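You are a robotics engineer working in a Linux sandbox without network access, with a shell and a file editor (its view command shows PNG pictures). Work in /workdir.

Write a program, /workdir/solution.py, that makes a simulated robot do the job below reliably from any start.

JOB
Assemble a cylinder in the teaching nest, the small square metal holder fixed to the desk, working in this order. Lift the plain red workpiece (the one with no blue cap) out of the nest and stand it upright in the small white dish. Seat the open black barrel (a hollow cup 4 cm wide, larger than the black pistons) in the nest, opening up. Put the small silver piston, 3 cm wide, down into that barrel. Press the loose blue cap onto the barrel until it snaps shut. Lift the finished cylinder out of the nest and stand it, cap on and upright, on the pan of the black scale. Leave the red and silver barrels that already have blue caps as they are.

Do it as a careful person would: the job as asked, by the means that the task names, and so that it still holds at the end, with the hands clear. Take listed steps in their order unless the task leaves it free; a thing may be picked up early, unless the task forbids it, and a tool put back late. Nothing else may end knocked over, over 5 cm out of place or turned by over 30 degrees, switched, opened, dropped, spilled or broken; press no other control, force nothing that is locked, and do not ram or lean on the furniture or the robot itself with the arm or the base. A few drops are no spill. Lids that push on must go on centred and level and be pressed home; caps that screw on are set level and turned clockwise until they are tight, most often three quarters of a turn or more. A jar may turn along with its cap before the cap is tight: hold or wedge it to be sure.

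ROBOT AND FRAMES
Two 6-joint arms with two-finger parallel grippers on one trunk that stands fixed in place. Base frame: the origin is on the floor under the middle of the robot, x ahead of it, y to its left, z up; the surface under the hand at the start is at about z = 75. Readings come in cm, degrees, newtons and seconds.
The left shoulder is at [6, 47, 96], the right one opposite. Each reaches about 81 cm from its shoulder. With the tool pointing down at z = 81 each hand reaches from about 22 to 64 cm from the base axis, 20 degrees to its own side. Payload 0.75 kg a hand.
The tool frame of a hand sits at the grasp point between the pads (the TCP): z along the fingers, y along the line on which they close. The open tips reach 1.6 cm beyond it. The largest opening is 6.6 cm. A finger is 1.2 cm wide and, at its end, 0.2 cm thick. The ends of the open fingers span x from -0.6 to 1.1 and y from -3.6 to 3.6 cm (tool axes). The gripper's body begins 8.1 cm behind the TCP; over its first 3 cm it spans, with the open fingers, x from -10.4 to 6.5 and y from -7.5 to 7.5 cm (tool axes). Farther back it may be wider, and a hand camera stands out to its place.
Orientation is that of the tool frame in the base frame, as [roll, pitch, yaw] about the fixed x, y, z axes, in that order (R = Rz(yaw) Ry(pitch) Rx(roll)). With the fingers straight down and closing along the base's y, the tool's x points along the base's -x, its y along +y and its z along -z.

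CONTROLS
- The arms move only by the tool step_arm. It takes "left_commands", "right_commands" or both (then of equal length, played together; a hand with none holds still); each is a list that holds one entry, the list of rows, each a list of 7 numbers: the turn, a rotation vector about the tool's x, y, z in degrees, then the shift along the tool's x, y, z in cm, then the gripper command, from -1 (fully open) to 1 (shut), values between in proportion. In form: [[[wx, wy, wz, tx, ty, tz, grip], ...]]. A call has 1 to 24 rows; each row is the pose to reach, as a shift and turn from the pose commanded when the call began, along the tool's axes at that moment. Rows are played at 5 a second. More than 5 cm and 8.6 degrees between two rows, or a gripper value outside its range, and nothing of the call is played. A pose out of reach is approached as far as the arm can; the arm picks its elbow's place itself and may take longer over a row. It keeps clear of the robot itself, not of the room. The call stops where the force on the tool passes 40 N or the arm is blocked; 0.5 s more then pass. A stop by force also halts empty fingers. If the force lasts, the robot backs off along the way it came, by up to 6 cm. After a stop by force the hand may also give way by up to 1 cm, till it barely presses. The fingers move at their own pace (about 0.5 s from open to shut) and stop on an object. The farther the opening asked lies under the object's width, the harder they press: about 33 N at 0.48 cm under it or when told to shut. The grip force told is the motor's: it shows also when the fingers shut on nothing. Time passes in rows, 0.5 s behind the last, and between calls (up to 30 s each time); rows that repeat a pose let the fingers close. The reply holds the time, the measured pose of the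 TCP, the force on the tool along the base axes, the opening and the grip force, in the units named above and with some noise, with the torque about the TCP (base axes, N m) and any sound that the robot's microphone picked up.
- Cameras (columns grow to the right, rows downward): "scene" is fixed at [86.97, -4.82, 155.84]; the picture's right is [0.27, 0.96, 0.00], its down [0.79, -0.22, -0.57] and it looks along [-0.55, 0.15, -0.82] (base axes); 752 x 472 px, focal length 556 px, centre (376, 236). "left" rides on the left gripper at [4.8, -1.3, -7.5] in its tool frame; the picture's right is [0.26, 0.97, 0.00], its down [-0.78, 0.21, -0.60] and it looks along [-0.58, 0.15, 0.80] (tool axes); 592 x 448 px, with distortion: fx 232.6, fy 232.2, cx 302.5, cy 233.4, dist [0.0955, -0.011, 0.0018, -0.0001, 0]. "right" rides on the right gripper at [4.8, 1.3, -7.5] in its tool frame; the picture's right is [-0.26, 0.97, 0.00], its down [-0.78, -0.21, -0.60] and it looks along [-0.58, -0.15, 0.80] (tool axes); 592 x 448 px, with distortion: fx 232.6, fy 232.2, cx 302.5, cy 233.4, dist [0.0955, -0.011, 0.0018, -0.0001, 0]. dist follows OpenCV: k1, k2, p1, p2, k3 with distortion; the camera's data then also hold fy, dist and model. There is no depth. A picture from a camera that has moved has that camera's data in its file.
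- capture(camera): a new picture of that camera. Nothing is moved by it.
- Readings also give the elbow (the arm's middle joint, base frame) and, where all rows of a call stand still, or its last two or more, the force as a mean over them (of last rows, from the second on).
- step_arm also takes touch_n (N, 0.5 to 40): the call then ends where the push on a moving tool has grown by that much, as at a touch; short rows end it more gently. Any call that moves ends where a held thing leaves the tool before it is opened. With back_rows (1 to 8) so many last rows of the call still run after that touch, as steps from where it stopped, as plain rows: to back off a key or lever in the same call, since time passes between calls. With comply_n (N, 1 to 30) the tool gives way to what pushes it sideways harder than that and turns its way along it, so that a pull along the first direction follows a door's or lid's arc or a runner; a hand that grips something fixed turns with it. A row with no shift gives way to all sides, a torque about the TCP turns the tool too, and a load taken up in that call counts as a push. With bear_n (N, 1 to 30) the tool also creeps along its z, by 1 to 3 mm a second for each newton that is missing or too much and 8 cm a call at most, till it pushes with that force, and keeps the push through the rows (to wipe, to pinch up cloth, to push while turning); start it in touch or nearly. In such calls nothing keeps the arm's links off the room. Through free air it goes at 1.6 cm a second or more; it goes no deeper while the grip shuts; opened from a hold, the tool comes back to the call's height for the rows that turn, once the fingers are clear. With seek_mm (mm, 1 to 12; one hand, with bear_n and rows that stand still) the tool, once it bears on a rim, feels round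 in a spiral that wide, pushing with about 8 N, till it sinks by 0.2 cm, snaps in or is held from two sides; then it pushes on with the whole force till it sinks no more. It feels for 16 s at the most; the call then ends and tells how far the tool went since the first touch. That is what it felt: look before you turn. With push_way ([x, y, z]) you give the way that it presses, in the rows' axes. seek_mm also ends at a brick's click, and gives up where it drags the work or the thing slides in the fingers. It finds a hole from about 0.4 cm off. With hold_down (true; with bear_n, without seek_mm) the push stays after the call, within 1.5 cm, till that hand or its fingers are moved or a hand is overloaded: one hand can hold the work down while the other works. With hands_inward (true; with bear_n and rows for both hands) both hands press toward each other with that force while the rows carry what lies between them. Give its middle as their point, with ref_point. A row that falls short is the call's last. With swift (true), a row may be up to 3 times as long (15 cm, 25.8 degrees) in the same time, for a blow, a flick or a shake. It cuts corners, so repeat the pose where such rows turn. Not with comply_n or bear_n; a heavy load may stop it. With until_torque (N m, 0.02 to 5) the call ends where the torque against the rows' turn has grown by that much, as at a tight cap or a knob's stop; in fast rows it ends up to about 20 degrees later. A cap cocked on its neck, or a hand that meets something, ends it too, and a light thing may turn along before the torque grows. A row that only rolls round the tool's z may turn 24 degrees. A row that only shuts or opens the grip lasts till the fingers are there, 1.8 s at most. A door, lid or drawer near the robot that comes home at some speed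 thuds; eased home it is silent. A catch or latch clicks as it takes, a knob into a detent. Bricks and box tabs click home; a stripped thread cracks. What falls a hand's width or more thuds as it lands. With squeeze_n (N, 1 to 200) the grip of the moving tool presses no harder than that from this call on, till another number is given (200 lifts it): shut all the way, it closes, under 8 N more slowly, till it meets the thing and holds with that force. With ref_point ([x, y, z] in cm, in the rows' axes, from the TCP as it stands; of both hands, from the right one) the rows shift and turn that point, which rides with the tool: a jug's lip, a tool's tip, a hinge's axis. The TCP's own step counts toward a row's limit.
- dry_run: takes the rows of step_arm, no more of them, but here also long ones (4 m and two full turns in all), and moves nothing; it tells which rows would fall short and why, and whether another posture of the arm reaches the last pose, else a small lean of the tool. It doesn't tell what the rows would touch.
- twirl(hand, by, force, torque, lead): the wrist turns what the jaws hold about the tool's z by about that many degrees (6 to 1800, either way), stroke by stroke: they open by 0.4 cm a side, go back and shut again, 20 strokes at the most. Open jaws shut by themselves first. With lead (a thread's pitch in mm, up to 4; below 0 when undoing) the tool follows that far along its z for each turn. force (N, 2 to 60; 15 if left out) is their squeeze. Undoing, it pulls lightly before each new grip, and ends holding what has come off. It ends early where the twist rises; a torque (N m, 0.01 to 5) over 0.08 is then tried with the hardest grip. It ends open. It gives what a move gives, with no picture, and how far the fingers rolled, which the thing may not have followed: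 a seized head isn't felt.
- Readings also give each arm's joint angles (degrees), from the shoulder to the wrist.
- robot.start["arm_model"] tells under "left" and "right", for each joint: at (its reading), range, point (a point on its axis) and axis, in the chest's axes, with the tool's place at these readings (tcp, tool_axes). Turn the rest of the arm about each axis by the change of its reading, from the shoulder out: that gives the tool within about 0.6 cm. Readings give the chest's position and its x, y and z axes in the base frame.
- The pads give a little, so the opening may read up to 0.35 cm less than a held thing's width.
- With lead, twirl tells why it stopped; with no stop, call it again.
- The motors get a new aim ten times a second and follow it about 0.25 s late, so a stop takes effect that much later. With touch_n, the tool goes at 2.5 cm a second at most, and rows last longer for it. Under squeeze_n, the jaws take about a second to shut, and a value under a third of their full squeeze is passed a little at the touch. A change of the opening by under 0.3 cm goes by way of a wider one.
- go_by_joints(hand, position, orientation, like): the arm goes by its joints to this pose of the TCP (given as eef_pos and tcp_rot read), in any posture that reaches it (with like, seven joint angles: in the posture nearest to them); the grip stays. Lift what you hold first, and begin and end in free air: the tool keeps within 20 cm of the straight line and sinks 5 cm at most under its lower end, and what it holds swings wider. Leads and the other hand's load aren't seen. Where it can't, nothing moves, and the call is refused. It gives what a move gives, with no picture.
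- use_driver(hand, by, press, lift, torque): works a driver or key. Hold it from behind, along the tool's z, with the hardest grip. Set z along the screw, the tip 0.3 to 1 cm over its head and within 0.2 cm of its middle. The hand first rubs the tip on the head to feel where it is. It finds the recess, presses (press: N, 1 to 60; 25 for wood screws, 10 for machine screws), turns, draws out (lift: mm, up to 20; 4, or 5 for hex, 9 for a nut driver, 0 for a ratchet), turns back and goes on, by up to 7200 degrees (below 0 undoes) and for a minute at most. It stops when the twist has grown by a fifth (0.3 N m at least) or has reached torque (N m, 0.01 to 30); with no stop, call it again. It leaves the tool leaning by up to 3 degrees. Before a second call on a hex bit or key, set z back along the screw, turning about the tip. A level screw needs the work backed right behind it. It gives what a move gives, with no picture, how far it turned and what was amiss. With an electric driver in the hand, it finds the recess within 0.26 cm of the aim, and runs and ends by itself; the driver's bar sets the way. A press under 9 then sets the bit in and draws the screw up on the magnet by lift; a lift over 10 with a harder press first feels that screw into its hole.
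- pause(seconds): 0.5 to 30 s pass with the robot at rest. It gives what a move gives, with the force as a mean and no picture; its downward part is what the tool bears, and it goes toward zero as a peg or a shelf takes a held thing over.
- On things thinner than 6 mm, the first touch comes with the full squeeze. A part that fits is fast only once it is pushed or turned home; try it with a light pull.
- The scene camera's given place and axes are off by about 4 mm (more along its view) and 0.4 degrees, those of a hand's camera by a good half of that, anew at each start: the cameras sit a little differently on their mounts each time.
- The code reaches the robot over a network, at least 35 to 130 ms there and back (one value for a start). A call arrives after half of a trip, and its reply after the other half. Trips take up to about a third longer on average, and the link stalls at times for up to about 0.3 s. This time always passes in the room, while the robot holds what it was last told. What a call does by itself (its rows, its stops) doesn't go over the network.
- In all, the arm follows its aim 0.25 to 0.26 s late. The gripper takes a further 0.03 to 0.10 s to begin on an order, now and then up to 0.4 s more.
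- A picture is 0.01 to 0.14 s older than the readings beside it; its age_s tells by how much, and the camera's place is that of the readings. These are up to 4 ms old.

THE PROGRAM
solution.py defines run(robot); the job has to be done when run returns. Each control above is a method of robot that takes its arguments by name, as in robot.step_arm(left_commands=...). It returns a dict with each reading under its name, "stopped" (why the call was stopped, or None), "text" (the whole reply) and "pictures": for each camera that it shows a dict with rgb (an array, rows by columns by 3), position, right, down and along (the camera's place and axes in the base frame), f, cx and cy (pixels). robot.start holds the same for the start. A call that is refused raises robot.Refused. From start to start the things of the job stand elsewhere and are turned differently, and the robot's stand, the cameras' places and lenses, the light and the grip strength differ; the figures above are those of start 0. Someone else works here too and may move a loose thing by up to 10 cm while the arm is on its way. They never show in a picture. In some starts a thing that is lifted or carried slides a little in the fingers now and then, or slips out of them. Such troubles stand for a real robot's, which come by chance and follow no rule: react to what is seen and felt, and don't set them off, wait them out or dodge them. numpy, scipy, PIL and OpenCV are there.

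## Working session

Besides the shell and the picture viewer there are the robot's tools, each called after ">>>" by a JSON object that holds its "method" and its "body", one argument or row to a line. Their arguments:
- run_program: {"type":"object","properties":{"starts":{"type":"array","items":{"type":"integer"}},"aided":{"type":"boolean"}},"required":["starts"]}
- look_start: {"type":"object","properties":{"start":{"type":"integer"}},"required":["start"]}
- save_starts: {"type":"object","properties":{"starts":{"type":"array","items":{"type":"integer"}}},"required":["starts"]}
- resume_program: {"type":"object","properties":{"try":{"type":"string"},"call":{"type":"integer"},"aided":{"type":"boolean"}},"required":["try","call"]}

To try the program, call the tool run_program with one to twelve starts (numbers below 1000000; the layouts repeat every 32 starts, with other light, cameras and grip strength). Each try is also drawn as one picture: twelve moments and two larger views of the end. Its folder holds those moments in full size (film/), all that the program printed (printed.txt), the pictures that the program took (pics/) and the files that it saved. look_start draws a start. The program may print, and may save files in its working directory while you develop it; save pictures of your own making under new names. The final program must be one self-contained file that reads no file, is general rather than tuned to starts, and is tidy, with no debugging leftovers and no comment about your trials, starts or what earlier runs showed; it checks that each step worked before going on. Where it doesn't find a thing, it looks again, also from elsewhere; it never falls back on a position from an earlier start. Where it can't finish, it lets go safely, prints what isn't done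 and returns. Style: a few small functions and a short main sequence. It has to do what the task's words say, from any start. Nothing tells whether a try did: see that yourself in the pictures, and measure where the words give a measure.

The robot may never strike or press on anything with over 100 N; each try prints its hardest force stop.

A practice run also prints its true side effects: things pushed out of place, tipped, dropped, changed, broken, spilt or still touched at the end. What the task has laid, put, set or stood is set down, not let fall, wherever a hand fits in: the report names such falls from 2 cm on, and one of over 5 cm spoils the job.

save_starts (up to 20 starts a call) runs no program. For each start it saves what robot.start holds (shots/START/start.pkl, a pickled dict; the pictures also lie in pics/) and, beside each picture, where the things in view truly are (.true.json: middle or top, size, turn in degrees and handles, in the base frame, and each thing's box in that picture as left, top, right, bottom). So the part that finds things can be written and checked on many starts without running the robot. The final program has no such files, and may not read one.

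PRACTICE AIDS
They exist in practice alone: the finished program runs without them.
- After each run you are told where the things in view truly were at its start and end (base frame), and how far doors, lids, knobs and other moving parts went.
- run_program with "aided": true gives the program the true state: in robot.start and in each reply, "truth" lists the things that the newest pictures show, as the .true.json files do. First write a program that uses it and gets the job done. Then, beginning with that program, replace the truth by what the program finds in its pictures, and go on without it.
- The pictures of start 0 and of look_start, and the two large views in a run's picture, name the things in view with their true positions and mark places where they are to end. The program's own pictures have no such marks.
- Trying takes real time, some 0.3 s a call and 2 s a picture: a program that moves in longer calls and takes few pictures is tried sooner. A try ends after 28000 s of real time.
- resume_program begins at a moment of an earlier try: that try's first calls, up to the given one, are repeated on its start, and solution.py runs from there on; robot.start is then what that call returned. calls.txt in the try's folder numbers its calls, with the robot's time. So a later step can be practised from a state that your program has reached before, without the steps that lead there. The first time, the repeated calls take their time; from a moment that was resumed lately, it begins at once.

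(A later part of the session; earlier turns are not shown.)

>>> {"method": "run_program", "body": {
  "starts": [32,34,36,38,39,43,44,45,46,49,50,51],
  "aided": true
}}

```text
start 32: the program ran to its end; ended at 305 s after 183 calls; force stops 0; side effects: none; picture: runs/028_start32/film.png
truly, at the start (base frame, cm): red workpiece middle [48.5, 3.5, 80.0], turned -90.0 degrees; white weighing dish top [38.7, 11.0, 75.2], turned -53.0 degrees; black cylinder barrel middle [59.0, -11.1, 76.2], turned -79.0 degrees; teaching nest on the desk top [48.5, 3.5, 78.8], turned -90.0 degrees; silver piston middle [59.7, 1.5, 76.4], turned -90.0 degrees; black cylinder barrel top [59.0, -11.1, 75.3], turned -79.0 degrees; parts scale pan top [58.8, 23.0, 76.8], turned -90.0 degrees; parts scale tare button middle [48.4, 17.5, 76.9], slid to -0.0 (shut 0.0, open 0.2); parts scale middle [57.0, 23.0, 75.9], turned -90.0 degrees; white weighing dish middle [38.7, 11.0, 75.6], turned -53.0 degrees; marker pen middle [54.0, 10.0, 75.9], turned -2.0 degrees; blue barrel cap middle [50.0, -6.0, 77.8], turned -90.0 degrees; blue barrel cap middle [50.0, -14.0, 77.8], turned -90.0 degrees; silver cylinder barrel middle [50.0, -6.0, 76.2], turned -90.0 degrees; red cylinder barrel middle [50.0, -14.0, 76.2], turned -90.0 degrees; black piston middle [64.3, 1.5, 76.4], turned -90.0 degrees
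truly, at the end (base frame, cm): red workpiece middle [39.0, 10.6, 76.6], turned -124.0 degrees; white weighing dish top [38.8, 10.9, 75.2], turned -53.0 degrees; black cylinder barrel middle [57.2, 22.5, 78.0], turned -76.0 degrees; teaching nest on the desk top [48.5, 3.5, 78.8], turned -90.0 degrees; black cylinder barrel top [57.2, 22.5, 77.1], turned -76.0 degrees; parts scale pan top [58.8, 23.0, 76.8], turned -90.0 degrees; parts scale tare button middle [48.4, 17.5, 76.9], slid to -0.0 (shut 0.0, open 0.2); grey workpiece pallet middle [54.5, -30.0, 75.6], turned -90.0 degrees; blue barrel cap middle [57.2, 22.5, 79.6], turned -19.0 degrees; cross screwdriver middle [48.5, -54.0, 76.5], turned -87.0 degrees; blue barrel cap middle [50.0, -14.0, 77.8], turned -90.0 degrees; parts scale middle [57.0, 23.0, 75.9], turned -90.0 degrees; white weighing dish middle [38.8, 10.9, 75.6], turned -53.0 degrees; red cylinder barrel middle [50.0, -14.0, 76.2], turned -90.0 degrees; blue barrel cap middle [50.0, -6.0, 77.8], turned -90.0 degrees; marker pen middle [54.0, 10.0, 75.9], turned -2.0 degrees
truly, parts that move: parts scale tare button slides from 0 (shut) to 2 (open) mm: -0 at the start, -0 to -0 on the way, -0 at the end; feed key slides from 0 (shut) to 2 (open) mm: -0 at the start, -0 to -0 on the way, -0 at the end
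The cylinder is assembled and stands on the scale.

start 34: the program ran to its end; ended at 318 s after 196 calls; force stops 0; side effects: none; picture: runs/028_start34/film.png
truly, at the start (base frame, cm): red workpiece middle [47.5, -6.3, 80.0], turned 172.0 degrees; white weighing dish top [29.4, 10.7, 75.2], turned 60.0 degrees; black cylinder barrel middle [56.8, -23.7, 76.2], turned -90.0 degrees; teaching nest on the desk top [48.5, -6.5, 78.8], turned -90.0 degrees; silver piston middle [59.7, -8.5, 76.4], turned -90.0 degrees; black cylinder barrel top [56.8, -23.7, 75.3], turned -90.0 degrees; parts scale pan top [58.8, 13.0, 76.8], turned -90.0 degrees; parts scale tare button middle [48.4, 7.5, 76.9], slid to -0.0 (shut 0.0, open 0.2); white weighing dish middle [29.4, 10.7, 75.6], turned 60.0 degrees; parts scale middle [57.0, 13.0, 75.9], turned -90.0 degrees; marker pen middle [54.0, 0.0, 75.9], turned -2.0 degrees; blue barrel cap middle [50.0, -24.0, 77.8], turned -90.0 degrees; red cylinder barrel middle [50.0, -24.0, 76.2], turned -90.0 degrees; blue barrel cap middle [50.0, -16.0, 77.8], turned -90.0 degrees; grey workpiece pallet middle [54.5, -40.0, 75.6], turned -90.0 degrees; silver cylinder barrel middle [50.0, -16.0, 76.2], turned -90.0 degrees
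truly, at the end (base frame, cm): red workpiece middle [29.5, 10.9, 76.6], turned -164.0 degrees; white weighing dish top [29.4, 10.8, 75.2], turned 60.0 degrees; black cylinder barrel middle [56.5, 13.7, 78.0], turned -42.0 degrees; teaching nest on the desk top [48.5, -6.5, 78.8], turned -90.0 degrees; black cylinder barrel top [56.5, 13.7, 77.1], turned -42.0 degrees; parts scale pan top [58.8, 13.0, 76.8], turned -90.0 degrees; blue barrel cap middle [50.0, -24.0, 77.8], turned -90.0 degrees; red cylinder barrel middle [50.0, -24.0, 76.2], turned -90.0 degrees; grey workpiece pallet middle [54.5, -40.0, 75.6], turned -90.0 degrees; blue barrel cap middle [50.0, -16.0, 77.8], turned -90.0 degrees; silver cylinder barrel middle [50.0, -16.0, 76.2], turned -90.0 degrees; white weighing dish middle [29.4, 10.8, 75.6], turned 60.0 degrees; blue barrel cap middle [56.5, 13.7, 79.6], turned -72.0 degrees; parts scale tare button middle [48.4, 7.5, 76.9], slid to -0.0 (shut 0.0, open 0.2); parts scale middle [57.0, 13.0, 75.9], turned -90.0 degrees; cross screwdriver middle [48.5, -64.0, 76.5], turned -87.0 degrees
truly, parts that move: parts scale tare button slides from 0 (shut) to 2 (open) mm: -0 at the start, -0 to -0 on the way, -0 at the end; feed key slides from 0 (shut) to 2 (open) mm: -0 at the start, -0 to -0 on the way, -0 at the end
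The cylinder is assembled and stands on the scale.

start 36: the program ran to its end; ended at 1405 s after 396 calls; force stops 0; side effects: black barrel tipped; marker was pushed out of place; black barrel was dropped, not set down; picture: runs/028_start36/film.png
truly, at the start (base frame, cm): red workpiece middle [48.5, 3.5, 80.0], turned -90.0 degrees; white weighing dish top [39.0, 24.8, 75.2], turned 142.0 degrees; black cylinder barrel middle [57.9, -11.5, 76.2], turned -6.0 degrees; teaching nest on the desk top [48.5, 3.5, 78.8], turned -90.0 degrees; silver piston middle [59.7, 1.5, 76.4], turned -90.0 degrees; black cylinder barrel top [57.9, -11.5, 75.3], turned -6.0 degrees; parts scale pan top [58.8, 23.0, 76.8], turned -90.0 degrees; white weighing dish middle [39.0, 24.8, 75.6], turned 142.0 degrees; parts scale tare button middle [48.4, 17.5, 76.9], slid to -0.0 (shut 0.0, open 0.2); blue barrel cap middle [50.0, -14.0, 77.8], turned -90.0 degrees; blue barrel cap middle [50.0, -6.0, 77.8], turned -90.0 degrees; red cylinder barrel middle [50.0, -14.0, 76.2], turned -90.0 degrees; silver cylinder barrel middle [50.0, -6.0, 76.2], turned -90.0 degrees; parts scale middle [57.0, 23.0, 75.9], turned -90.0 degrees; marker pen middle [54.0, 10.0, 75.9], turned -2.0 degrees; grey workpiece pallet middle [54.5, -30.0, 75.6], turned -90.0 degrees
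truly, at the end (base frame, cm): red workpiece middle [39.0, 24.4, 76.6], turned -37.0 degrees; white weighing dish top [39.0, 24.8, 75.2], turned 142.0 degrees; black cylinder barrel middle [55.5, 7.3, 77.0], turned 114.0 degrees; teaching nest on the desk top [48.5, 3.5, 78.8], turned -90.0 degrees; black cylinder barrel top [54.7, 7.0, 77.0], turned 114.0 degrees; parts scale pan top [58.8, 23.0, 76.8], turned -90.0 degrees; white weighing dish middle [39.0, 24.8, 75.6], turned 142.0 degrees; parts scale tare button middle [48.4, 17.5, 76.9], slid to -0.0 (shut 0.0, open 0.2); grey workpiece pallet middle [54.5, -30.0, 75.6], turned -90.0 degrees; cross screwdriver middle [48.5, -54.0, 76.5], turned -87.0 degrees; blue barrel cap middle [50.0, -14.0, 77.8], turned -90.0 degrees; parts scale middle [57.0, 23.0, 75.9], turned -90.0 degrees; red cylinder barrel middle [50.0, -14.0, 76.2], turned -90.0 degrees; marker pen middle [54.2, 13.7, 75.8], turned -1.0 degrees; blue barrel cap middle [50.4, -5.8, 77.8], turned -91.0 degrees; silver cylinder barrel middle [50.4, -5.8, 76.2], turned -91.0 degrees
truly, parts that move: parts scale tare button slides from 0 (shut) to 2 (open) mm: -0 at the start, -0 to -0 on the way, -0 at the end; feed key slides from 0 (shut) to 2 (open) mm: -0 at the start, -0 to -0 on the way, -0 at the end
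Setback: the silver piston is not at [59.6  0.8 75.2]
Setback: the left arm was stopped: stopped in row 11 (left hand): the held thing left the tool; the commanded pose is now the measured one
Setback: the finished cylinder is not at [58.  22.7 77. ]
Setback: the finished cylinder is not at [54.8  7.9 76.1]
Setback: the finished cylinder is not at [58.  22.7 77. ]
Setback: the finished cylinder is not at [54.8  8.  76.1]
Setback: the finished cylinder is not at [58.  22.7 77. ]
Setback: the finished cylinder is not at [54.8  7.9 76.1]
Setback: the finished cylinder is not at [58.  22.7 77. ]
Setback: the finished cylinder is not at [54.7  7.9 76.2]
Setback: the finished cylinder is not at [58.  22.7 77. ]
Setback: the finished cylinder is not at [54.8  8.  76.1]
Setback: the finished cylinder is not at [58.  22.7 77. ]
Setback: the finished cylinder is not at [54.9  8.  76.1]
Setback: the finished cylinder is not at [58.  22.7 77. ]
Setback: the finished cylinder is not at [56.1  8.2 76.3]
Setback: the finished cylinder is not at [58.  22.7 77. ]
Setback: the finished cylinder is not at [54.9  8.  76. ]
Setback: the finished cylinder is not at [58.  22.7 77. ]
Setback: the finished cylinder is not at [54.9  8.  76.1]
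Setback: the finished cylinder is not at [58.  22.7 77. ]
Not done: stand the cylinder on the scale

start 38: the program ran to its end; ended at 330 s after 198 calls; force stops 0; side effects: none; picture: runs/028_start38/film.png
truly, at the start (base frame, cm): red workpiece middle [53.1, -6.2, 80.0], turned 115.0 degrees; white weighing dish top [45.3, -6.7, 75.2], turned -111.0 degrees; black cylinder barrel middle [63.8, -23.0, 76.2], turned -134.0 degrees; teaching nest on the desk top [53.5, -6.5, 78.8], turned -90.0 degrees; silver piston middle [64.7, -8.5, 76.4], turned -90.0 degrees; black cylinder barrel top [63.8, -23.0, 75.3], turned -134.0 degrees; parts scale pan top [63.8, 13.0, 76.8], turned -90.0 degrees; parts scale tare button middle [53.4, 7.5, 76.9], slid to -0.0 (shut 0.0, open 0.2); white weighing dish middle [45.3, -6.7, 75.6], turned -111.0 degrees; marker pen middle [59.0, 0.0, 75.9], turned -2.0 degrees; parts scale middle [62.0, 13.0, 75.9], turned -90.0 degrees; blue barrel cap middle [55.0, -16.0, 77.8], turned -90.0 degrees; blue barrel cap middle [55.0, -24.0, 77.8], turned -90.0 degrees; silver cylinder barrel middle [55.0, -16.0, 76.2], turned -90.0 degrees; red cylinder barrel middle [55.0, -24.0, 76.2], turned -90.0 degrees
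truly, at the end (base frame, cm): red workpiece middle [45.7, -6.2, 76.6], turned 90.0 degrees; white weighing dish top [45.5, -6.5, 75.2], turned -111.0 degrees; black cylinder barrel middle [62.7, 11.2, 78.0], turned -151.0 degrees; teaching nest on the desk top [53.5, -6.5, 78.8], turned -90.0 degrees; black cylinder barrel top [62.7, 11.2, 77.1], turned -151.0 degrees; parts scale pan top [63.8, 13.0, 76.8], turned -90.0 degrees; blue barrel cap middle [55.0, -24.0, 77.8], turned -90.0 degrees; red cylinder barrel middle [55.0, -24.0, 76.2], turned -90.0 degrees; blue barrel cap middle [55.0, -16.0, 77.8], turned -90.0 degrees; grey workpiece pallet middle [59.5, -40.0, 75.6], turned -90.0 degrees; silver cylinder barrel middle [55.0, -16.0, 76.2], turned -90.0 degrees; white weighing dish middle [45.5, -6.5, 75.6], turned -111.0 degrees; parts scale tare button middle [53.4, 7.5, 76.9], slid to -0.0 (shut 0.0, open 0.2); blue barrel cap middle [62.7, 11.2, 79.6], turned -101.0 degrees; parts scale middle [62.0, 13.0, 75.9], turned -90.0 degrees; cross screwdriver middle [53.5, -64.0, 76.5], turned -87.0 degrees
truly, parts that move: parts scale tare button slides from 0 (shut) to 2 (open) mm: -0 at the start, -0 to -0 on the way, -0 at the end; feed key slides from 0 (shut) to 2 (open) mm: -0 at the start, -0 to -0 on the way, -0 at the end
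The cylinder is assembled and stands on the scale.

start 39: the program ran to its end; ended at 345 s after 200 calls; force stops 0; side effects: none; picture: runs/028_start39/film.png
truly, at the start (base frame, cm): red workpiece middle [47.9, -1.9, 80.0], turned 158.0 degrees; white weighing dish top [31.3, 8.0, 75.2], turned -75.0 degrees; black cylinder barrel middle [56.6, -17.7, 76.2], turned 66.0 degrees; teaching nest on the desk top [48.5, -1.5, 78.8], turned -90.0 degrees; silver piston middle [59.7, -3.5, 76.4], turned -90.0 degrees; black cylinder barrel top [56.6, -17.7, 75.3], turned 66.0 degrees; parts scale pan top [58.8, 18.0, 76.8], turned -90.0 degrees; blue barrel cap middle [50.0, -11.0, 77.8], turned -90.0 degrees; blue barrel cap middle [50.0, -19.0, 77.8], turned -90.0 degrees; silver cylinder barrel middle [50.0, -11.0, 76.2], turned -90.0 degrees; red cylinder barrel middle [50.0, -19.0, 76.2], turned -90.0 degrees; white weighing dish middle [31.3, 8.0, 75.6], turned -75.0 degrees; parts scale tare button middle [48.4, 12.5, 76.9], slid to -0.0 (shut 0.0, open 0.2); marker pen middle [54.0, 5.0, 75.9], turned -2.0 degrees; grey workpiece pallet middle [54.5, -35.0, 75.6], turned -90.0 degrees; yellow piston tray middle [62.0, -6.0, 75.8], turned -90.0 degrees
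truly, at the end (base frame, cm): red workpiece middle [31.4, 8.4, 76.6], turned 177.0 degrees; white weighing dish top [31.4, 8.3, 75.2], turned -75.0 degrees; black cylinder barrel middle [57.5, 18.0, 78.0], turned 127.0 degrees; teaching nest on the desk top [48.5, -1.5, 78.8], turned -90.0 degrees; black cylinder barrel top [57.5, 18.0, 77.1], turned 127.0 degrees; parts scale pan top [58.8, 18.0, 76.8], turned -90.0 degrees; blue barrel cap middle [50.0, -19.0, 77.8], turned -90.0 degrees; grey workpiece pallet middle [54.5, -35.0, 75.6], turned -90.0 degrees; red cylinder barrel middle [50.0, -19.0, 76.2], turned -90.0 degrees; parts scale tare button middle [48.4, 12.5, 76.9], slid to -0.0 (shut 0.0, open 0.2); blue barrel cap middle [57.5, 18.0, 79.6], turned -49.0 degrees; white weighing dish middle [31.4, 8.3, 75.6], turned -75.0 degrees; blue barrel cap middle [50.0, -11.0, 77.8], turned -90.0 degrees; parts scale middle [57.0, 18.0, 75.9], turned -90.0 degrees; cross screwdriver middle [48.5, -59.0, 76.5], turned -87.0 degrees; silver cylinder barrel middle [50.0, -11.0, 76.2], turned -90.0 degrees
truly, parts that move: parts scale tare button slides from 0 (shut) to 2 (open) mm: -0 at the start, -0 to -0 on the way, -0 at the end; feed key slides from 0 (shut) to 2 (open) mm: -0 at the start, -0 to -0 on the way, -0 at the end
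The cylinder is assembled and stands on the scale.

start 43: the program ran to its end; ended at 316 s after 197 calls; force stops 0; side effects: none; picture: runs/028_start43/film.png
truly, at the start (base frame, cm): red workpiece middle [48.5, -1.5, 80.0], turned -90.0 degrees; white weighing dish top [38.8, 13.4, 75.2], turned 175.0 degrees; black cylinder barrel middle [55.6, -17.6, 76.2], turned -5.0 degrees; teaching nest on the desk top [48.5, -1.5, 78.8], turned -90.0 degrees; silver piston middle [59.7, -3.5, 76.4], turned -90.0 degrees; black cylinder barrel top [55.6, -17.6, 75.3], turned -5.0 degrees; parts scale pan top [58.8, 18.0, 76.8], turned -90.0 degrees; white weighing dish middle [38.8, 13.4, 75.6], turned 175.0 degrees; parts scale tare button middle [48.4, 12.5, 76.9], slid to -0.0 (shut 0.0, open 0.2); blue barrel cap middle [50.0, -19.0, 77.8], turned -90.0 degrees; blue barrel cap middle [50.0, -11.0, 77.8], turned -90.0 degrees; red cylinder barrel middle [50.0, -19.0, 76.2], turned -90.0 degrees; silver cylinder barrel middle [50.0, -11.0, 76.2], turned -90.0 degrees; marker pen middle [54.0, 5.0, 75.9], turned -2.0 degrees; parts scale middle [57.0, 18.0, 75.9], turned -90.0 degrees; grey workpiece pallet middle [54.5, -35.0, 75.6], turned -90.0 degrees
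truly, at the end (base frame, cm): red workpiece middle [39.3, 13.0, 76.6], turned -133.0 degrees; white weighing dish top [38.9, 13.4, 75.2], turned 175.0 degrees; black cylinder barrel middle [57.8, 17.4, 78.0], turned 0.0 degrees; teaching nest on the desk top [48.5, -1.5, 78.8], turned -90.0 degrees; black cylinder barrel top [57.8, 17.4, 77.1], turned 0.0 degrees; parts scale pan top [58.8, 18.0, 76.8], turned -90.0 degrees; blue barrel cap middle [50.0, -19.0, 77.8], turned -90.0 degrees; grey workpiece pallet middle [54.5, -35.0, 75.6], turned -90.0 degrees; white weighing dish middle [38.9, 13.4, 75.6], turned 175.0 degrees; red cylinder barrel middle [50.0, -19.0, 76.2], turned -90.0 degrees; parts scale tare button middle [48.4, 12.5, 76.9], slid to -0.0 (shut 0.0, open 0.2); blue barrel cap middle [57.8, 17.4, 79.6], turned -98.0 degrees; blue barrel cap middle [50.0, -11.0, 77.8], turned -90.0 degrees; parts scale middle [57.0, 18.0, 75.9], turned -90.0 degrees; cross screwdriver middle [48.5, -59.0, 76.5], turned -87.0 degrees; silver cylinder barrel middle [50.0, -11.0, 76.2], turned -90.0 degrees
truly, parts that move: parts scale tare button slides from 0 (shut) to 2 (open) mm: -0 at the start, -0 to -0 on the way, -0 at the end; feed key slides from 0 (shut) to 2 (open) mm: -0 at the start, -0 to -0 on the way, -0 at the end; swing key slides from 0 (shut) to 2 (open) mm: -0 at the start, -0 to -0 on the way, -0 at the end
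The cylinder is assembled and stands on the scale.

start 44: the program ran to its end; ended at 310 s after 184 calls; force stops 0; side effects: none; picture: runs/028_start44/film.png
truly, at the start (base frame, cm): red workpiece middle [43.5, -1.5, 80.0], turned -90.0 degrees; white weighing dish top [23.1, 1.2, 75.2], turned -161.0 degrees; black cylinder barrel middle [51.0, -18.6, 76.2], turned 73.0 degrees; teaching nest on the desk top [43.5, -1.5, 78.8], turned -90.0 degrees; silver piston middle [54.7, -3.5, 76.4], turned -90.0 degrees; black cylinder barrel top [51.0, -18.6, 75.3], turned 73.0 degrees; parts scale pan top [53.8, 18.0, 76.8], turned -90.0 degrees; blue barrel cap middle [45.0, -19.0, 77.8], turned -90.0 degrees; red cylinder barrel middle [45.0, -19.0, 76.2], turned -90.0 degrees; white weighing dish middle [23.1, 1.2, 75.6], turned -161.0 degrees; blue barrel cap middle [45.0, -11.0, 77.8], turned -90.0 degrees; parts scale tare button middle [43.4, 12.5, 76.9], slid to -0.0 (shut 0.0, open 0.2); silver cylinder barrel middle [45.0, -11.0, 76.2], turned -90.0 degrees; grey workpiece pallet middle [49.5, -35.0, 75.6], turned -90.0 degrees; marker pen middle [49.0, 5.0, 75.9], turned -2.0 degrees; blue barrel cap middle [60.0, -19.0, 75.5], turned -90.0 degrees
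truly, at the end (base frame, cm): red workpiece middle [23.4, 1.6, 76.6], turned -12.0 degrees; white weighing dish top [23.1, 1.3, 75.2], turned -161.0 degrees; black cylinder barrel middle [52.5, 18.0, 78.0], turned 113.0 degrees; teaching nest on the desk top [43.5, -1.5, 78.8], turned -90.0 degrees; black cylinder barrel top [52.5, 18.0, 77.1], turned 113.0 degrees; parts scale pan top [53.8, 18.0, 76.8], turned -90.0 degrees; blue barrel cap middle [45.0, -19.0, 77.8], turned -90.0 degrees; grey workpiece pallet middle [49.5, -35.0, 75.6], turned -90.0 degrees; red cylinder barrel middle [45.0, -19.0, 76.2], turned -90.0 degrees; blue barrel cap middle [52.5, 18.0, 79.6], turned -46.0 degrees; parts scale tare button middle [43.4, 12.5, 76.9], slid to -0.0 (shut 0.0, open 0.2); blue barrel cap middle [45.0, -11.0, 77.8], turned -90.0 degrees; parts scale middle [52.0, 18.0, 75.9], turned -90.0 degrees; silver cylinder barrel middle [45.0, -11.0, 76.2], turned -90.0 degrees; cross screwdriver middle [43.5, -59.0, 76.5], turned -87.0 degrees; feed key middle [63.9, -33.0, 78.4], slid to -0.0 (shut 0.0, open 0.2)
truly, parts that move: parts scale tare button slides from 0 (shut) to 2 (open) mm: -0 at the start, -0 to -0 on the way, -0 at the end; feed key slides from 0 (shut) to 2 (open) mm: -0 at the start, -0 to -0 on the way, -0 at the end
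The cylinder is assembled and stands on the scale.

start 45: the program ran to its end; ended at 516 s after 279 calls; force stops 0; side effects: marker was pushed out of place; picture: runs/028_start45/film.png
truly, at the start (base frame, cm): red workpiece middle [48.5, -1.5, 80.0], turned -90.0 degrees; white weighing dish top [28.5, 2.6, 75.2], turned -29.0 degrees; black cylinder barrel middle [56.2, -18.0, 76.2], turned 8.0 degrees; teaching nest on the desk top [48.5, -1.5, 78.8], turned -90.0 degrees; silver piston middle [59.7, -3.5, 76.4], turned -90.0 degrees; black cylinder barrel top [56.2, -18.0, 75.3], turned 8.0 degrees; parts scale pan top [58.8, 18.0, 76.8], turned -90.0 degrees; white weighing dish middle [28.5, 2.6, 75.6], turned -29.0 degrees; parts scale tare button middle [48.4, 12.5, 76.9], slid to -0.0 (shut 0.0, open 0.2); marker pen middle [54.0, 5.0, 75.9], turned -2.0 degrees; parts scale middle [57.0, 18.0, 75.9], turned -90.0 degrees; blue barrel cap middle [50.0, -19.0, 77.8], turned -90.0 degrees; blue barrel cap middle [50.0, -11.0, 77.8], turned -90.0 degrees; red cylinder barrel middle [50.0, -19.0, 76.2], turned -90.0 degrees; silver cylinder barrel middle [50.0, -11.0, 76.2], turned -90.0 degrees; yellow piston tray middle [62.0, -6.0, 75.8], turned -90.0 degrees
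truly, at the end (base frame, cm): red workpiece middle [28.8, 3.2, 76.6], turned -88.0 degrees; white weighing dish top [28.6, 2.9, 75.2], turned -29.0 degrees; black cylinder barrel middle [55.0, 18.6, 78.0], turned 92.0 degrees; teaching nest on the desk top [48.5, -1.5, 78.8], turned -90.0 degrees; black cylinder barrel top [55.0, 18.6, 77.1], turned 92.0 degrees; parts scale pan top [58.8, 18.0, 76.8], turned -90.0 degrees; blue barrel cap middle [50.0, -19.0, 77.8], turned -90.0 degrees; grey workpiece pallet middle [54.5, -35.0, 75.6], turned -90.0 degrees; red cylinder barrel middle [50.0, -19.0, 76.2], turned -90.0 degrees; blue barrel cap middle [55.0, 18.6, 79.6], turned 46.0 degrees; parts scale tare button middle [48.4, 12.5, 76.9], slid to -0.0 (shut 0.0, open 0.2); blue barrel cap middle [50.0, -11.0, 77.8], turned -90.0 degrees; parts scale middle [57.0, 18.0, 75.9], turned -90.0 degrees; cross screwdriver middle [48.5, -59.0, 76.5], turned -87.0 degrees; silver cylinder barrel middle [50.0, -11.0, 76.2], turned -90.0 degrees; white weighing dish middle [28.6, 2.9, 75.6], turned -29.0 degrees
truly, parts that move: parts scale tare button slides from 0 (shut) to 2 (open) mm: -0 at the start, -0 to -0 on the way, -0 at the end; feed key slides from 0 (shut) to 2 (open) mm: -0 at the start, -0 to -0 on the way, -0 at the end
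Setback: the right arm was stopped: stopped in row 8 (right hand): the held thing left the tool; the commanded pose is now the measured one
Setback: the right arm was stopped: stopped in row 8 (right hand): the held thing left the tool; the commanded pose is now the measured one
Setback: the black barrel is not at [ 55.3 -17.   75.3]
Setback: the left arm was stopped: stopped in row 11 (left hand): the held thing left the tool; the commanded pose is now the measured one
Setback: the finished cylinder is not at [56.9 16.2 77. ]
The cylinder is assembled and stands on the scale.

start 46: the program ran to its end; ended at 612 s after 297 calls; force stops 0; side effects: none; picture: runs/028_start46/film.png
truly, at the start (base frame, cm): red workpiece middle [53.5, -6.5, 80.0], turned -90.0 degrees; white weighing dish top [38.8, 0.7, 75.2], turned -31.0 degrees; black cylinder barrel middle [61.9, -21.0, 76.2], turned 92.0 degrees; teaching nest on the desk top [53.5, -6.5, 78.8], turned -90.0 degrees; silver piston middle [64.7, -8.5, 76.4], turned -90.0 degrees; black cylinder barrel top [61.9, -21.0, 75.3], turned 92.0 degrees; parts scale pan top [63.8, 13.0, 76.8], turned -90.0 degrees; white weighing dish middle [38.8, 0.7, 75.6], turned -31.0 degrees; blue barrel cap middle [55.0, -24.0, 77.8], turned -90.0 degrees; blue barrel cap middle [55.0, -16.0, 77.8], turned -90.0 degrees; parts scale tare button middle [53.4, 7.5, 76.9], slid to -0.0 (shut 0.0, open 0.2); red cylinder barrel middle [55.0, -24.0, 76.2], turned -90.0 degrees; silver cylinder barrel middle [55.0, -16.0, 76.2], turned -90.0 degrees; marker pen middle [59.0, 0.0, 75.9], turned -2.0 degrees; parts scale middle [62.0, 13.0, 75.9], turned -90.0 degrees; grey workpiece pallet middle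 [59.5, -40.0, 75.6], turned -90.0 degrees
truly, at the end (base frame, cm): red workpiece middle [39.0, 1.1, 76.6], turned -75.0 degrees; white weighing dish top [39.0, 1.0, 75.2], turned -31.0 degrees; black cylinder barrel middle [63.5, 13.4, 78.0], turned 129.0 degrees; teaching nest on the desk top [53.5, -6.5, 78.8], turned -90.0 degrees; black cylinder barrel top [63.5, 13.4, 77.1], turned 129.0 degrees; parts scale pan top [63.8, 13.0, 76.8], turned -90.0 degrees; blue barrel cap middle [55.0, -24.0, 77.8], turned -90.0 degrees; red cylinder barrel middle [55.0, -24.0, 76.2], turned -90.0 degrees; blue barrel cap middle [55.0, -16.0, 77.8], turned -90.0 degrees; grey workpiece pallet middle [59.5, -40.0, 75.6], turned -90.0 degrees; silver cylinder barrel middle [55.0, -16.0, 76.2], turned -90.0 degrees; parts scale tare button middle [53.4, 7.5, 76.9], slid to -0.0 (shut 0.0, open 0.2); blue barrel cap middle [63.5, 13.4, 79.6], turned -66.0 degrees; white weighing dish middle [39.0, 1.0, 75.6], turned -31.0 degrees; parts scale middle [62.0, 13.0, 75.9], turned -90.0 degrees; cross screwdriver middle [53.5, -64.0, 76.5], turned -87.0 degrees
truly, parts that move: parts scale tare button slides from 0 (shut) to 2 (open) mm: -0 at the start, -0 to -0 on the way, -0 at the end; feed key slides from 0 (shut) to 2 (open) mm: -0 at the start, -0 to -0 on the way, -0 at the end
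Setback: the left arm was stopped: stopped in row 9 (left hand): the held thing left the tool; the commanded pose is now the measured one
Setback: the finished cylinder is not at [61.9 13.  77. ]
Setback: the left arm was stopped: stopped in row 9 (left hand): the held thing left the tool; the commanded pose is now the measured one
Setback: the finished cylinder is not at [61.9 13.  77. ]
Setback: the finished cylinder had toppled
Setback: the finished cylinder is not at [61.9 13.  77. ]
The cylinder is assembled and stands on the scale.

start 49: the program ran to its end; ended at 331 s after 196 calls; force stops 0; side effects: none; picture: runs/028_start49/film.png
truly, at the start (base frame, cm): red workpiece middle [48.5, -1.5, 80.0], turned -90.0 degrees; white weighing dish top [26.2, 11.9, 75.2], turned 77.0 degrees; black cylinder barrel middle [70.4, -24.9, 76.2], turned -101.0 degrees; teaching nest on the desk top [48.5, -1.5, 78.8], turned -90.0 degrees; silver piston middle [59.7, -3.5, 76.4], turned -90.0 degrees; black cylinder barrel top [70.4, -24.9, 75.3], turned -101.0 degrees; parts scale pan top [58.8, 18.0, 76.8], turned -90.0 degrees; white weighing dish middle [26.2, 11.9, 75.6], turned 77.0 degrees; parts scale tare button middle [48.4, 12.5, 76.9], slid to -0.0 (shut 0.0, open 0.2); blue barrel cap middle [50.0, -19.0, 77.8], turned -90.0 degrees; red cylinder barrel middle [50.0, -19.0, 76.2], turned -90.0 degrees; blue barrel cap middle [50.0, -11.0, 77.8], turned -90.0 degrees; marker pen middle [54.0, 5.0, 75.9], turned -2.0 degrees; silver cylinder barrel middle [50.0, -11.0, 76.2], turned -90.0 degrees; parts scale middle [57.0, 18.0, 75.9], turned -90.0 degrees; grey workpiece pallet middle [54.5, -35.0, 75.6], turned -90.0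 degrees
truly, at the end (base frame, cm): red workpiece middle [26.3, 12.2, 76.6], turned -67.0 degrees; white weighing dish top [26.2, 12.0, 75.2], turned 77.0 degrees; black cylinder barrel middle [57.7, 17.9, 78.0], turned -55.0 degrees; teaching nest on the desk top [48.5, -1.5, 78.8], turned -90.0 degrees; black cylinder barrel top [57.7, 17.9, 77.1], turned -55.0 degrees; parts scale pan top [58.8, 18.0, 76.8], turned -90.0 degrees; blue barrel cap middle [50.0, -19.0, 77.8], turned -90.0 degrees; grey workpiece pallet middle [54.5, -35.0, 75.6], turned -90.0 degrees; red cylinder barrel middle [50.0, -19.0, 76.2], turned -90.0 degrees; white weighing dish middle [26.2, 12.0, 75.6], turned 77.0 degrees; parts scale tare button middle [48.4, 12.5, 76.9], slid to -0.0 (shut 0.0, open 0.2); blue barrel cap middle [57.7, 17.9, 79.6], turned -32.0 degrees; blue barrel cap middle [50.0, -11.0, 77.8], turned -90.0 degrees; parts scale middle [57.0, 18.0, 75.9], turned -90.0 degrees; silver cylinder barrel middle [50.0, -11.0, 76.2], turned -90.0 degrees; cross screwdriver middle [48.5, -59.0, 76.5], turned -87.0 degrees
truly, parts that move: parts scale tare button slides from 0 (shut) to 2 (open) mm: -0 at the start, -0 to -0 on the way, -0 at the end; feed key slides from 0 (shut) to 2 (open) mm: -0 at the start, -0 to -0 on the way, -0 at the end; swing key slides from 0 (shut) to 2 (open) mm: -0 at the start, -0 to -0 on the way, -0 at the end; test key slides from 0 (shut) to 2 (open) mm: -0 at the start, -0 to -0 on the way, -0 at the end
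The cylinder is assembled and stands on the scale.

start 50: the program ran to its end; ended at 344 s after 203 calls; force stops 0; side effects: none; picture: runs/028_start50/film.png
truly, at the start (base frame, cm): red workpiece middle [48.5, -1.5, 80.0], turned -90.0 degrees; white weighing dish top [35.5, 19.2, 75.2], turned 11.0 degrees; black cylinder barrel middle [56.2, -16.7, 76.2], turned -26.0 degrees; teaching nest on the desk top [48.5, -1.5, 78.8], turned -90.0 degrees; silver piston middle [59.7, -3.5, 76.4], turned -90.0 degrees; black cylinder barrel top [56.2, -16.7, 75.3], turned -26.0 degrees; parts scale pan top [58.8, 18.0, 76.8], turned -90.0 degrees; white weighing dish middle [35.5, 19.2, 75.6], turned 11.0 degrees; blue barrel cap middle [50.0, -19.0, 77.8], turned -90.0 degrees; blue barrel cap middle [50.0, -11.0, 77.8], turned -90.0 degrees; parts scale tare button middle [48.4, 12.5, 76.9], slid to -0.0 (shut 0.0, open 0.2); red cylinder barrel middle [50.0, -19.0, 76.2], turned -90.0 degrees; silver cylinder barrel middle [50.0, -11.0, 76.2], turned -90.0 degrees; marker pen middle [54.0, 5.0, 75.9], turned -2.0 degrees; parts scale middle [57.0, 18.0, 75.9], turned -90.0 degrees; grey workpiece pallet middle [54.5, -35.0, 75.6], turned -90.0 degrees
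truly, at the end (base frame, cm): red workpiece middle [36.0, 18.7, 76.6], turned -144.0 degrees; white weighing dish top [35.6, 19.1, 75.2], turned 11.0 degrees; black cylinder barrel middle [57.3, 17.5, 78.0], turned -18.0 degrees; teaching nest on the desk top [48.5, -1.5, 78.8], turned -90.0 degrees; black cylinder barrel top [57.3, 17.5, 77.1], turned -18.0 degrees; parts scale pan top [58.8, 18.0, 76.8], turned -90.0 degrees; white weighing dish middle [35.6, 19.1, 75.6], turned 11.0 degrees; blue barrel cap middle [50.0, -19.0, 77.8], turned -90.0 degrees; grey workpiece pallet middle [54.5, -35.0, 75.6], turned -90.0 degrees; red cylinder barrel middle [50.0, -19.0, 76.2], turned -90.0 degrees; parts scale tare button middle [48.4, 12.5, 76.9], slid to -0.0 (shut 0.0, open 0.2); blue barrel cap middle [57.3, 17.5, 79.6], turned -69.0 degrees; blue barrel cap middle [50.0, -11.0, 77.8], turned -90.0 degrees; parts scale middle [57.0, 18.0, 75.9], turned -90.0 degrees; cross screwdriver middle [48.5, -59.0, 76.5], turned -87.0 degrees; silver cylinder barrel middle [50.0, -11.0, 76.2], turned -90.0 degrees
truly, parts that move: parts scale tare button slides from 0 (shut) to 2 (open) mm: -0 at the start, -0 to -0 on the way, -0 at the end; feed key slides from 0 (shut) to 2 (open) mm: -0 at the start, -0 to -0 on the way, -0 at the end
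The cylinder is assembled and stands on the scale.

start 51: the program ran to its end; ended at 341 s after 209 calls; force stops 0; side effects: none; picture: runs/028_start51/film.png
truly, at the start (base frame, cm): red workpiece middle [42.9, 4.0, 80.0], turned -164.0 degrees; white weighing dish top [27.3, 15.0, 75.2], turned -43.0 degrees; black cylinder barrel middle [53.7, -15.1, 76.2], turned 65.0 degrees; teaching nest on the desk top [43.5, 3.5, 78.8], turned -90.0 degrees; silver piston middle [54.7, 1.5, 76.4], turned -90.0 degrees; black cylinder barrel top [53.7, -15.1, 75.3], turned 65.0 degrees; parts scale pan top [53.8, 23.0, 76.8], turned -90.0 degrees; blue barrel cap middle [45.0, -14.0, 77.8], turned -90.0 degrees; blue barrel cap middle [45.0, -6.0, 77.8], turned -90.0 degrees; red cylinder barrel middle [45.0, -14.0, 76.2], turned -90.0 degrees; silver cylinder barrel middle [45.0, -6.0, 76.2], turned -90.0 degrees; parts scale tare button middle [43.4, 17.5, 76.9], slid to -0.0 (shut 0.0, open 0.2); white weighing dish middle [27.3, 15.0, 75.6], turned -43.0 degrees; marker pen middle [49.0, 10.0, 75.9], turned -2.0 degrees; parts scale middle [52.0, 23.0, 75.9], turned -90.0 degrees; yellow piston tray middle [57.0, -1.0, 75.8], turned -90.0 degrees
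truly, at the end (base frame, cm): red workpiece middle [27.7, 14.8, 76.6], turned 172.0 degrees; white weighing dish top [27.4, 14.8, 75.2], turned -44.0 degrees; black cylinder barrel middle [53.1, 23.0, 78.0], turned 61.0 degrees; teaching nest on the desk top [43.5, 3.5, 78.8], turned -90.0 degrees; silver piston middle [53.1, 23.0, 78.2], turned -103.0 degrees; black cylinder barrel top [53.1, 23.0, 77.1], turned 61.0 degrees; parts scale pan top [53.8, 23.0, 76.8], turned -90.0 degrees; grey workpiece pallet middle [49.5, -30.0, 75.6], turned -90.0 degrees; blue barrel cap middle [53.1, 23.0, 79.6], turned -120.0 degrees; parts scale tare button middle [43.4, 17.5, 76.9], slid to -0.0 (shut 0.0, open 0.2); parts scale middle [52.0, 23.0, 75.9], turned -90.0 degrees; cross screwdriver middle [43.5, -54.0, 76.5], turned -87.0 degrees; blue barrel cap middle [45.0, -14.0, 77.8], turned -90.0 degrees; white weighing dish middle [27.4, 14.8, 75.6], turned -44.0 degrees; red cylinder barrel middle [45.0, -14.0, 76.2], turned -90.0 degrees; swing key middle [63.9, -32.5, 78.4], slid to -0.0 (shut 0.0, open 0.2)
truly, parts that move: parts scale tare button slides from 0 (shut) to 2 (open) mm: -0 at the start, -0 to -0 on the way, -0 at the end; swing key slides from 0 (shut) to 2 (open) mm: -0 at the start, -0 to -0 on the way, -0 at the end; test key slides from 0 (shut) to 2 (open) mm: -0 at the start, -0 to -0 on the way, -0 at the end; feed key slides from 0 (shut) to 2 (open) mm: -0 at the start, -0 to -0 on the way, -0 at the end
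Setback: the fingers have not closed on the finished cylinder
The cylinder is assembled and stands on the scale.
```

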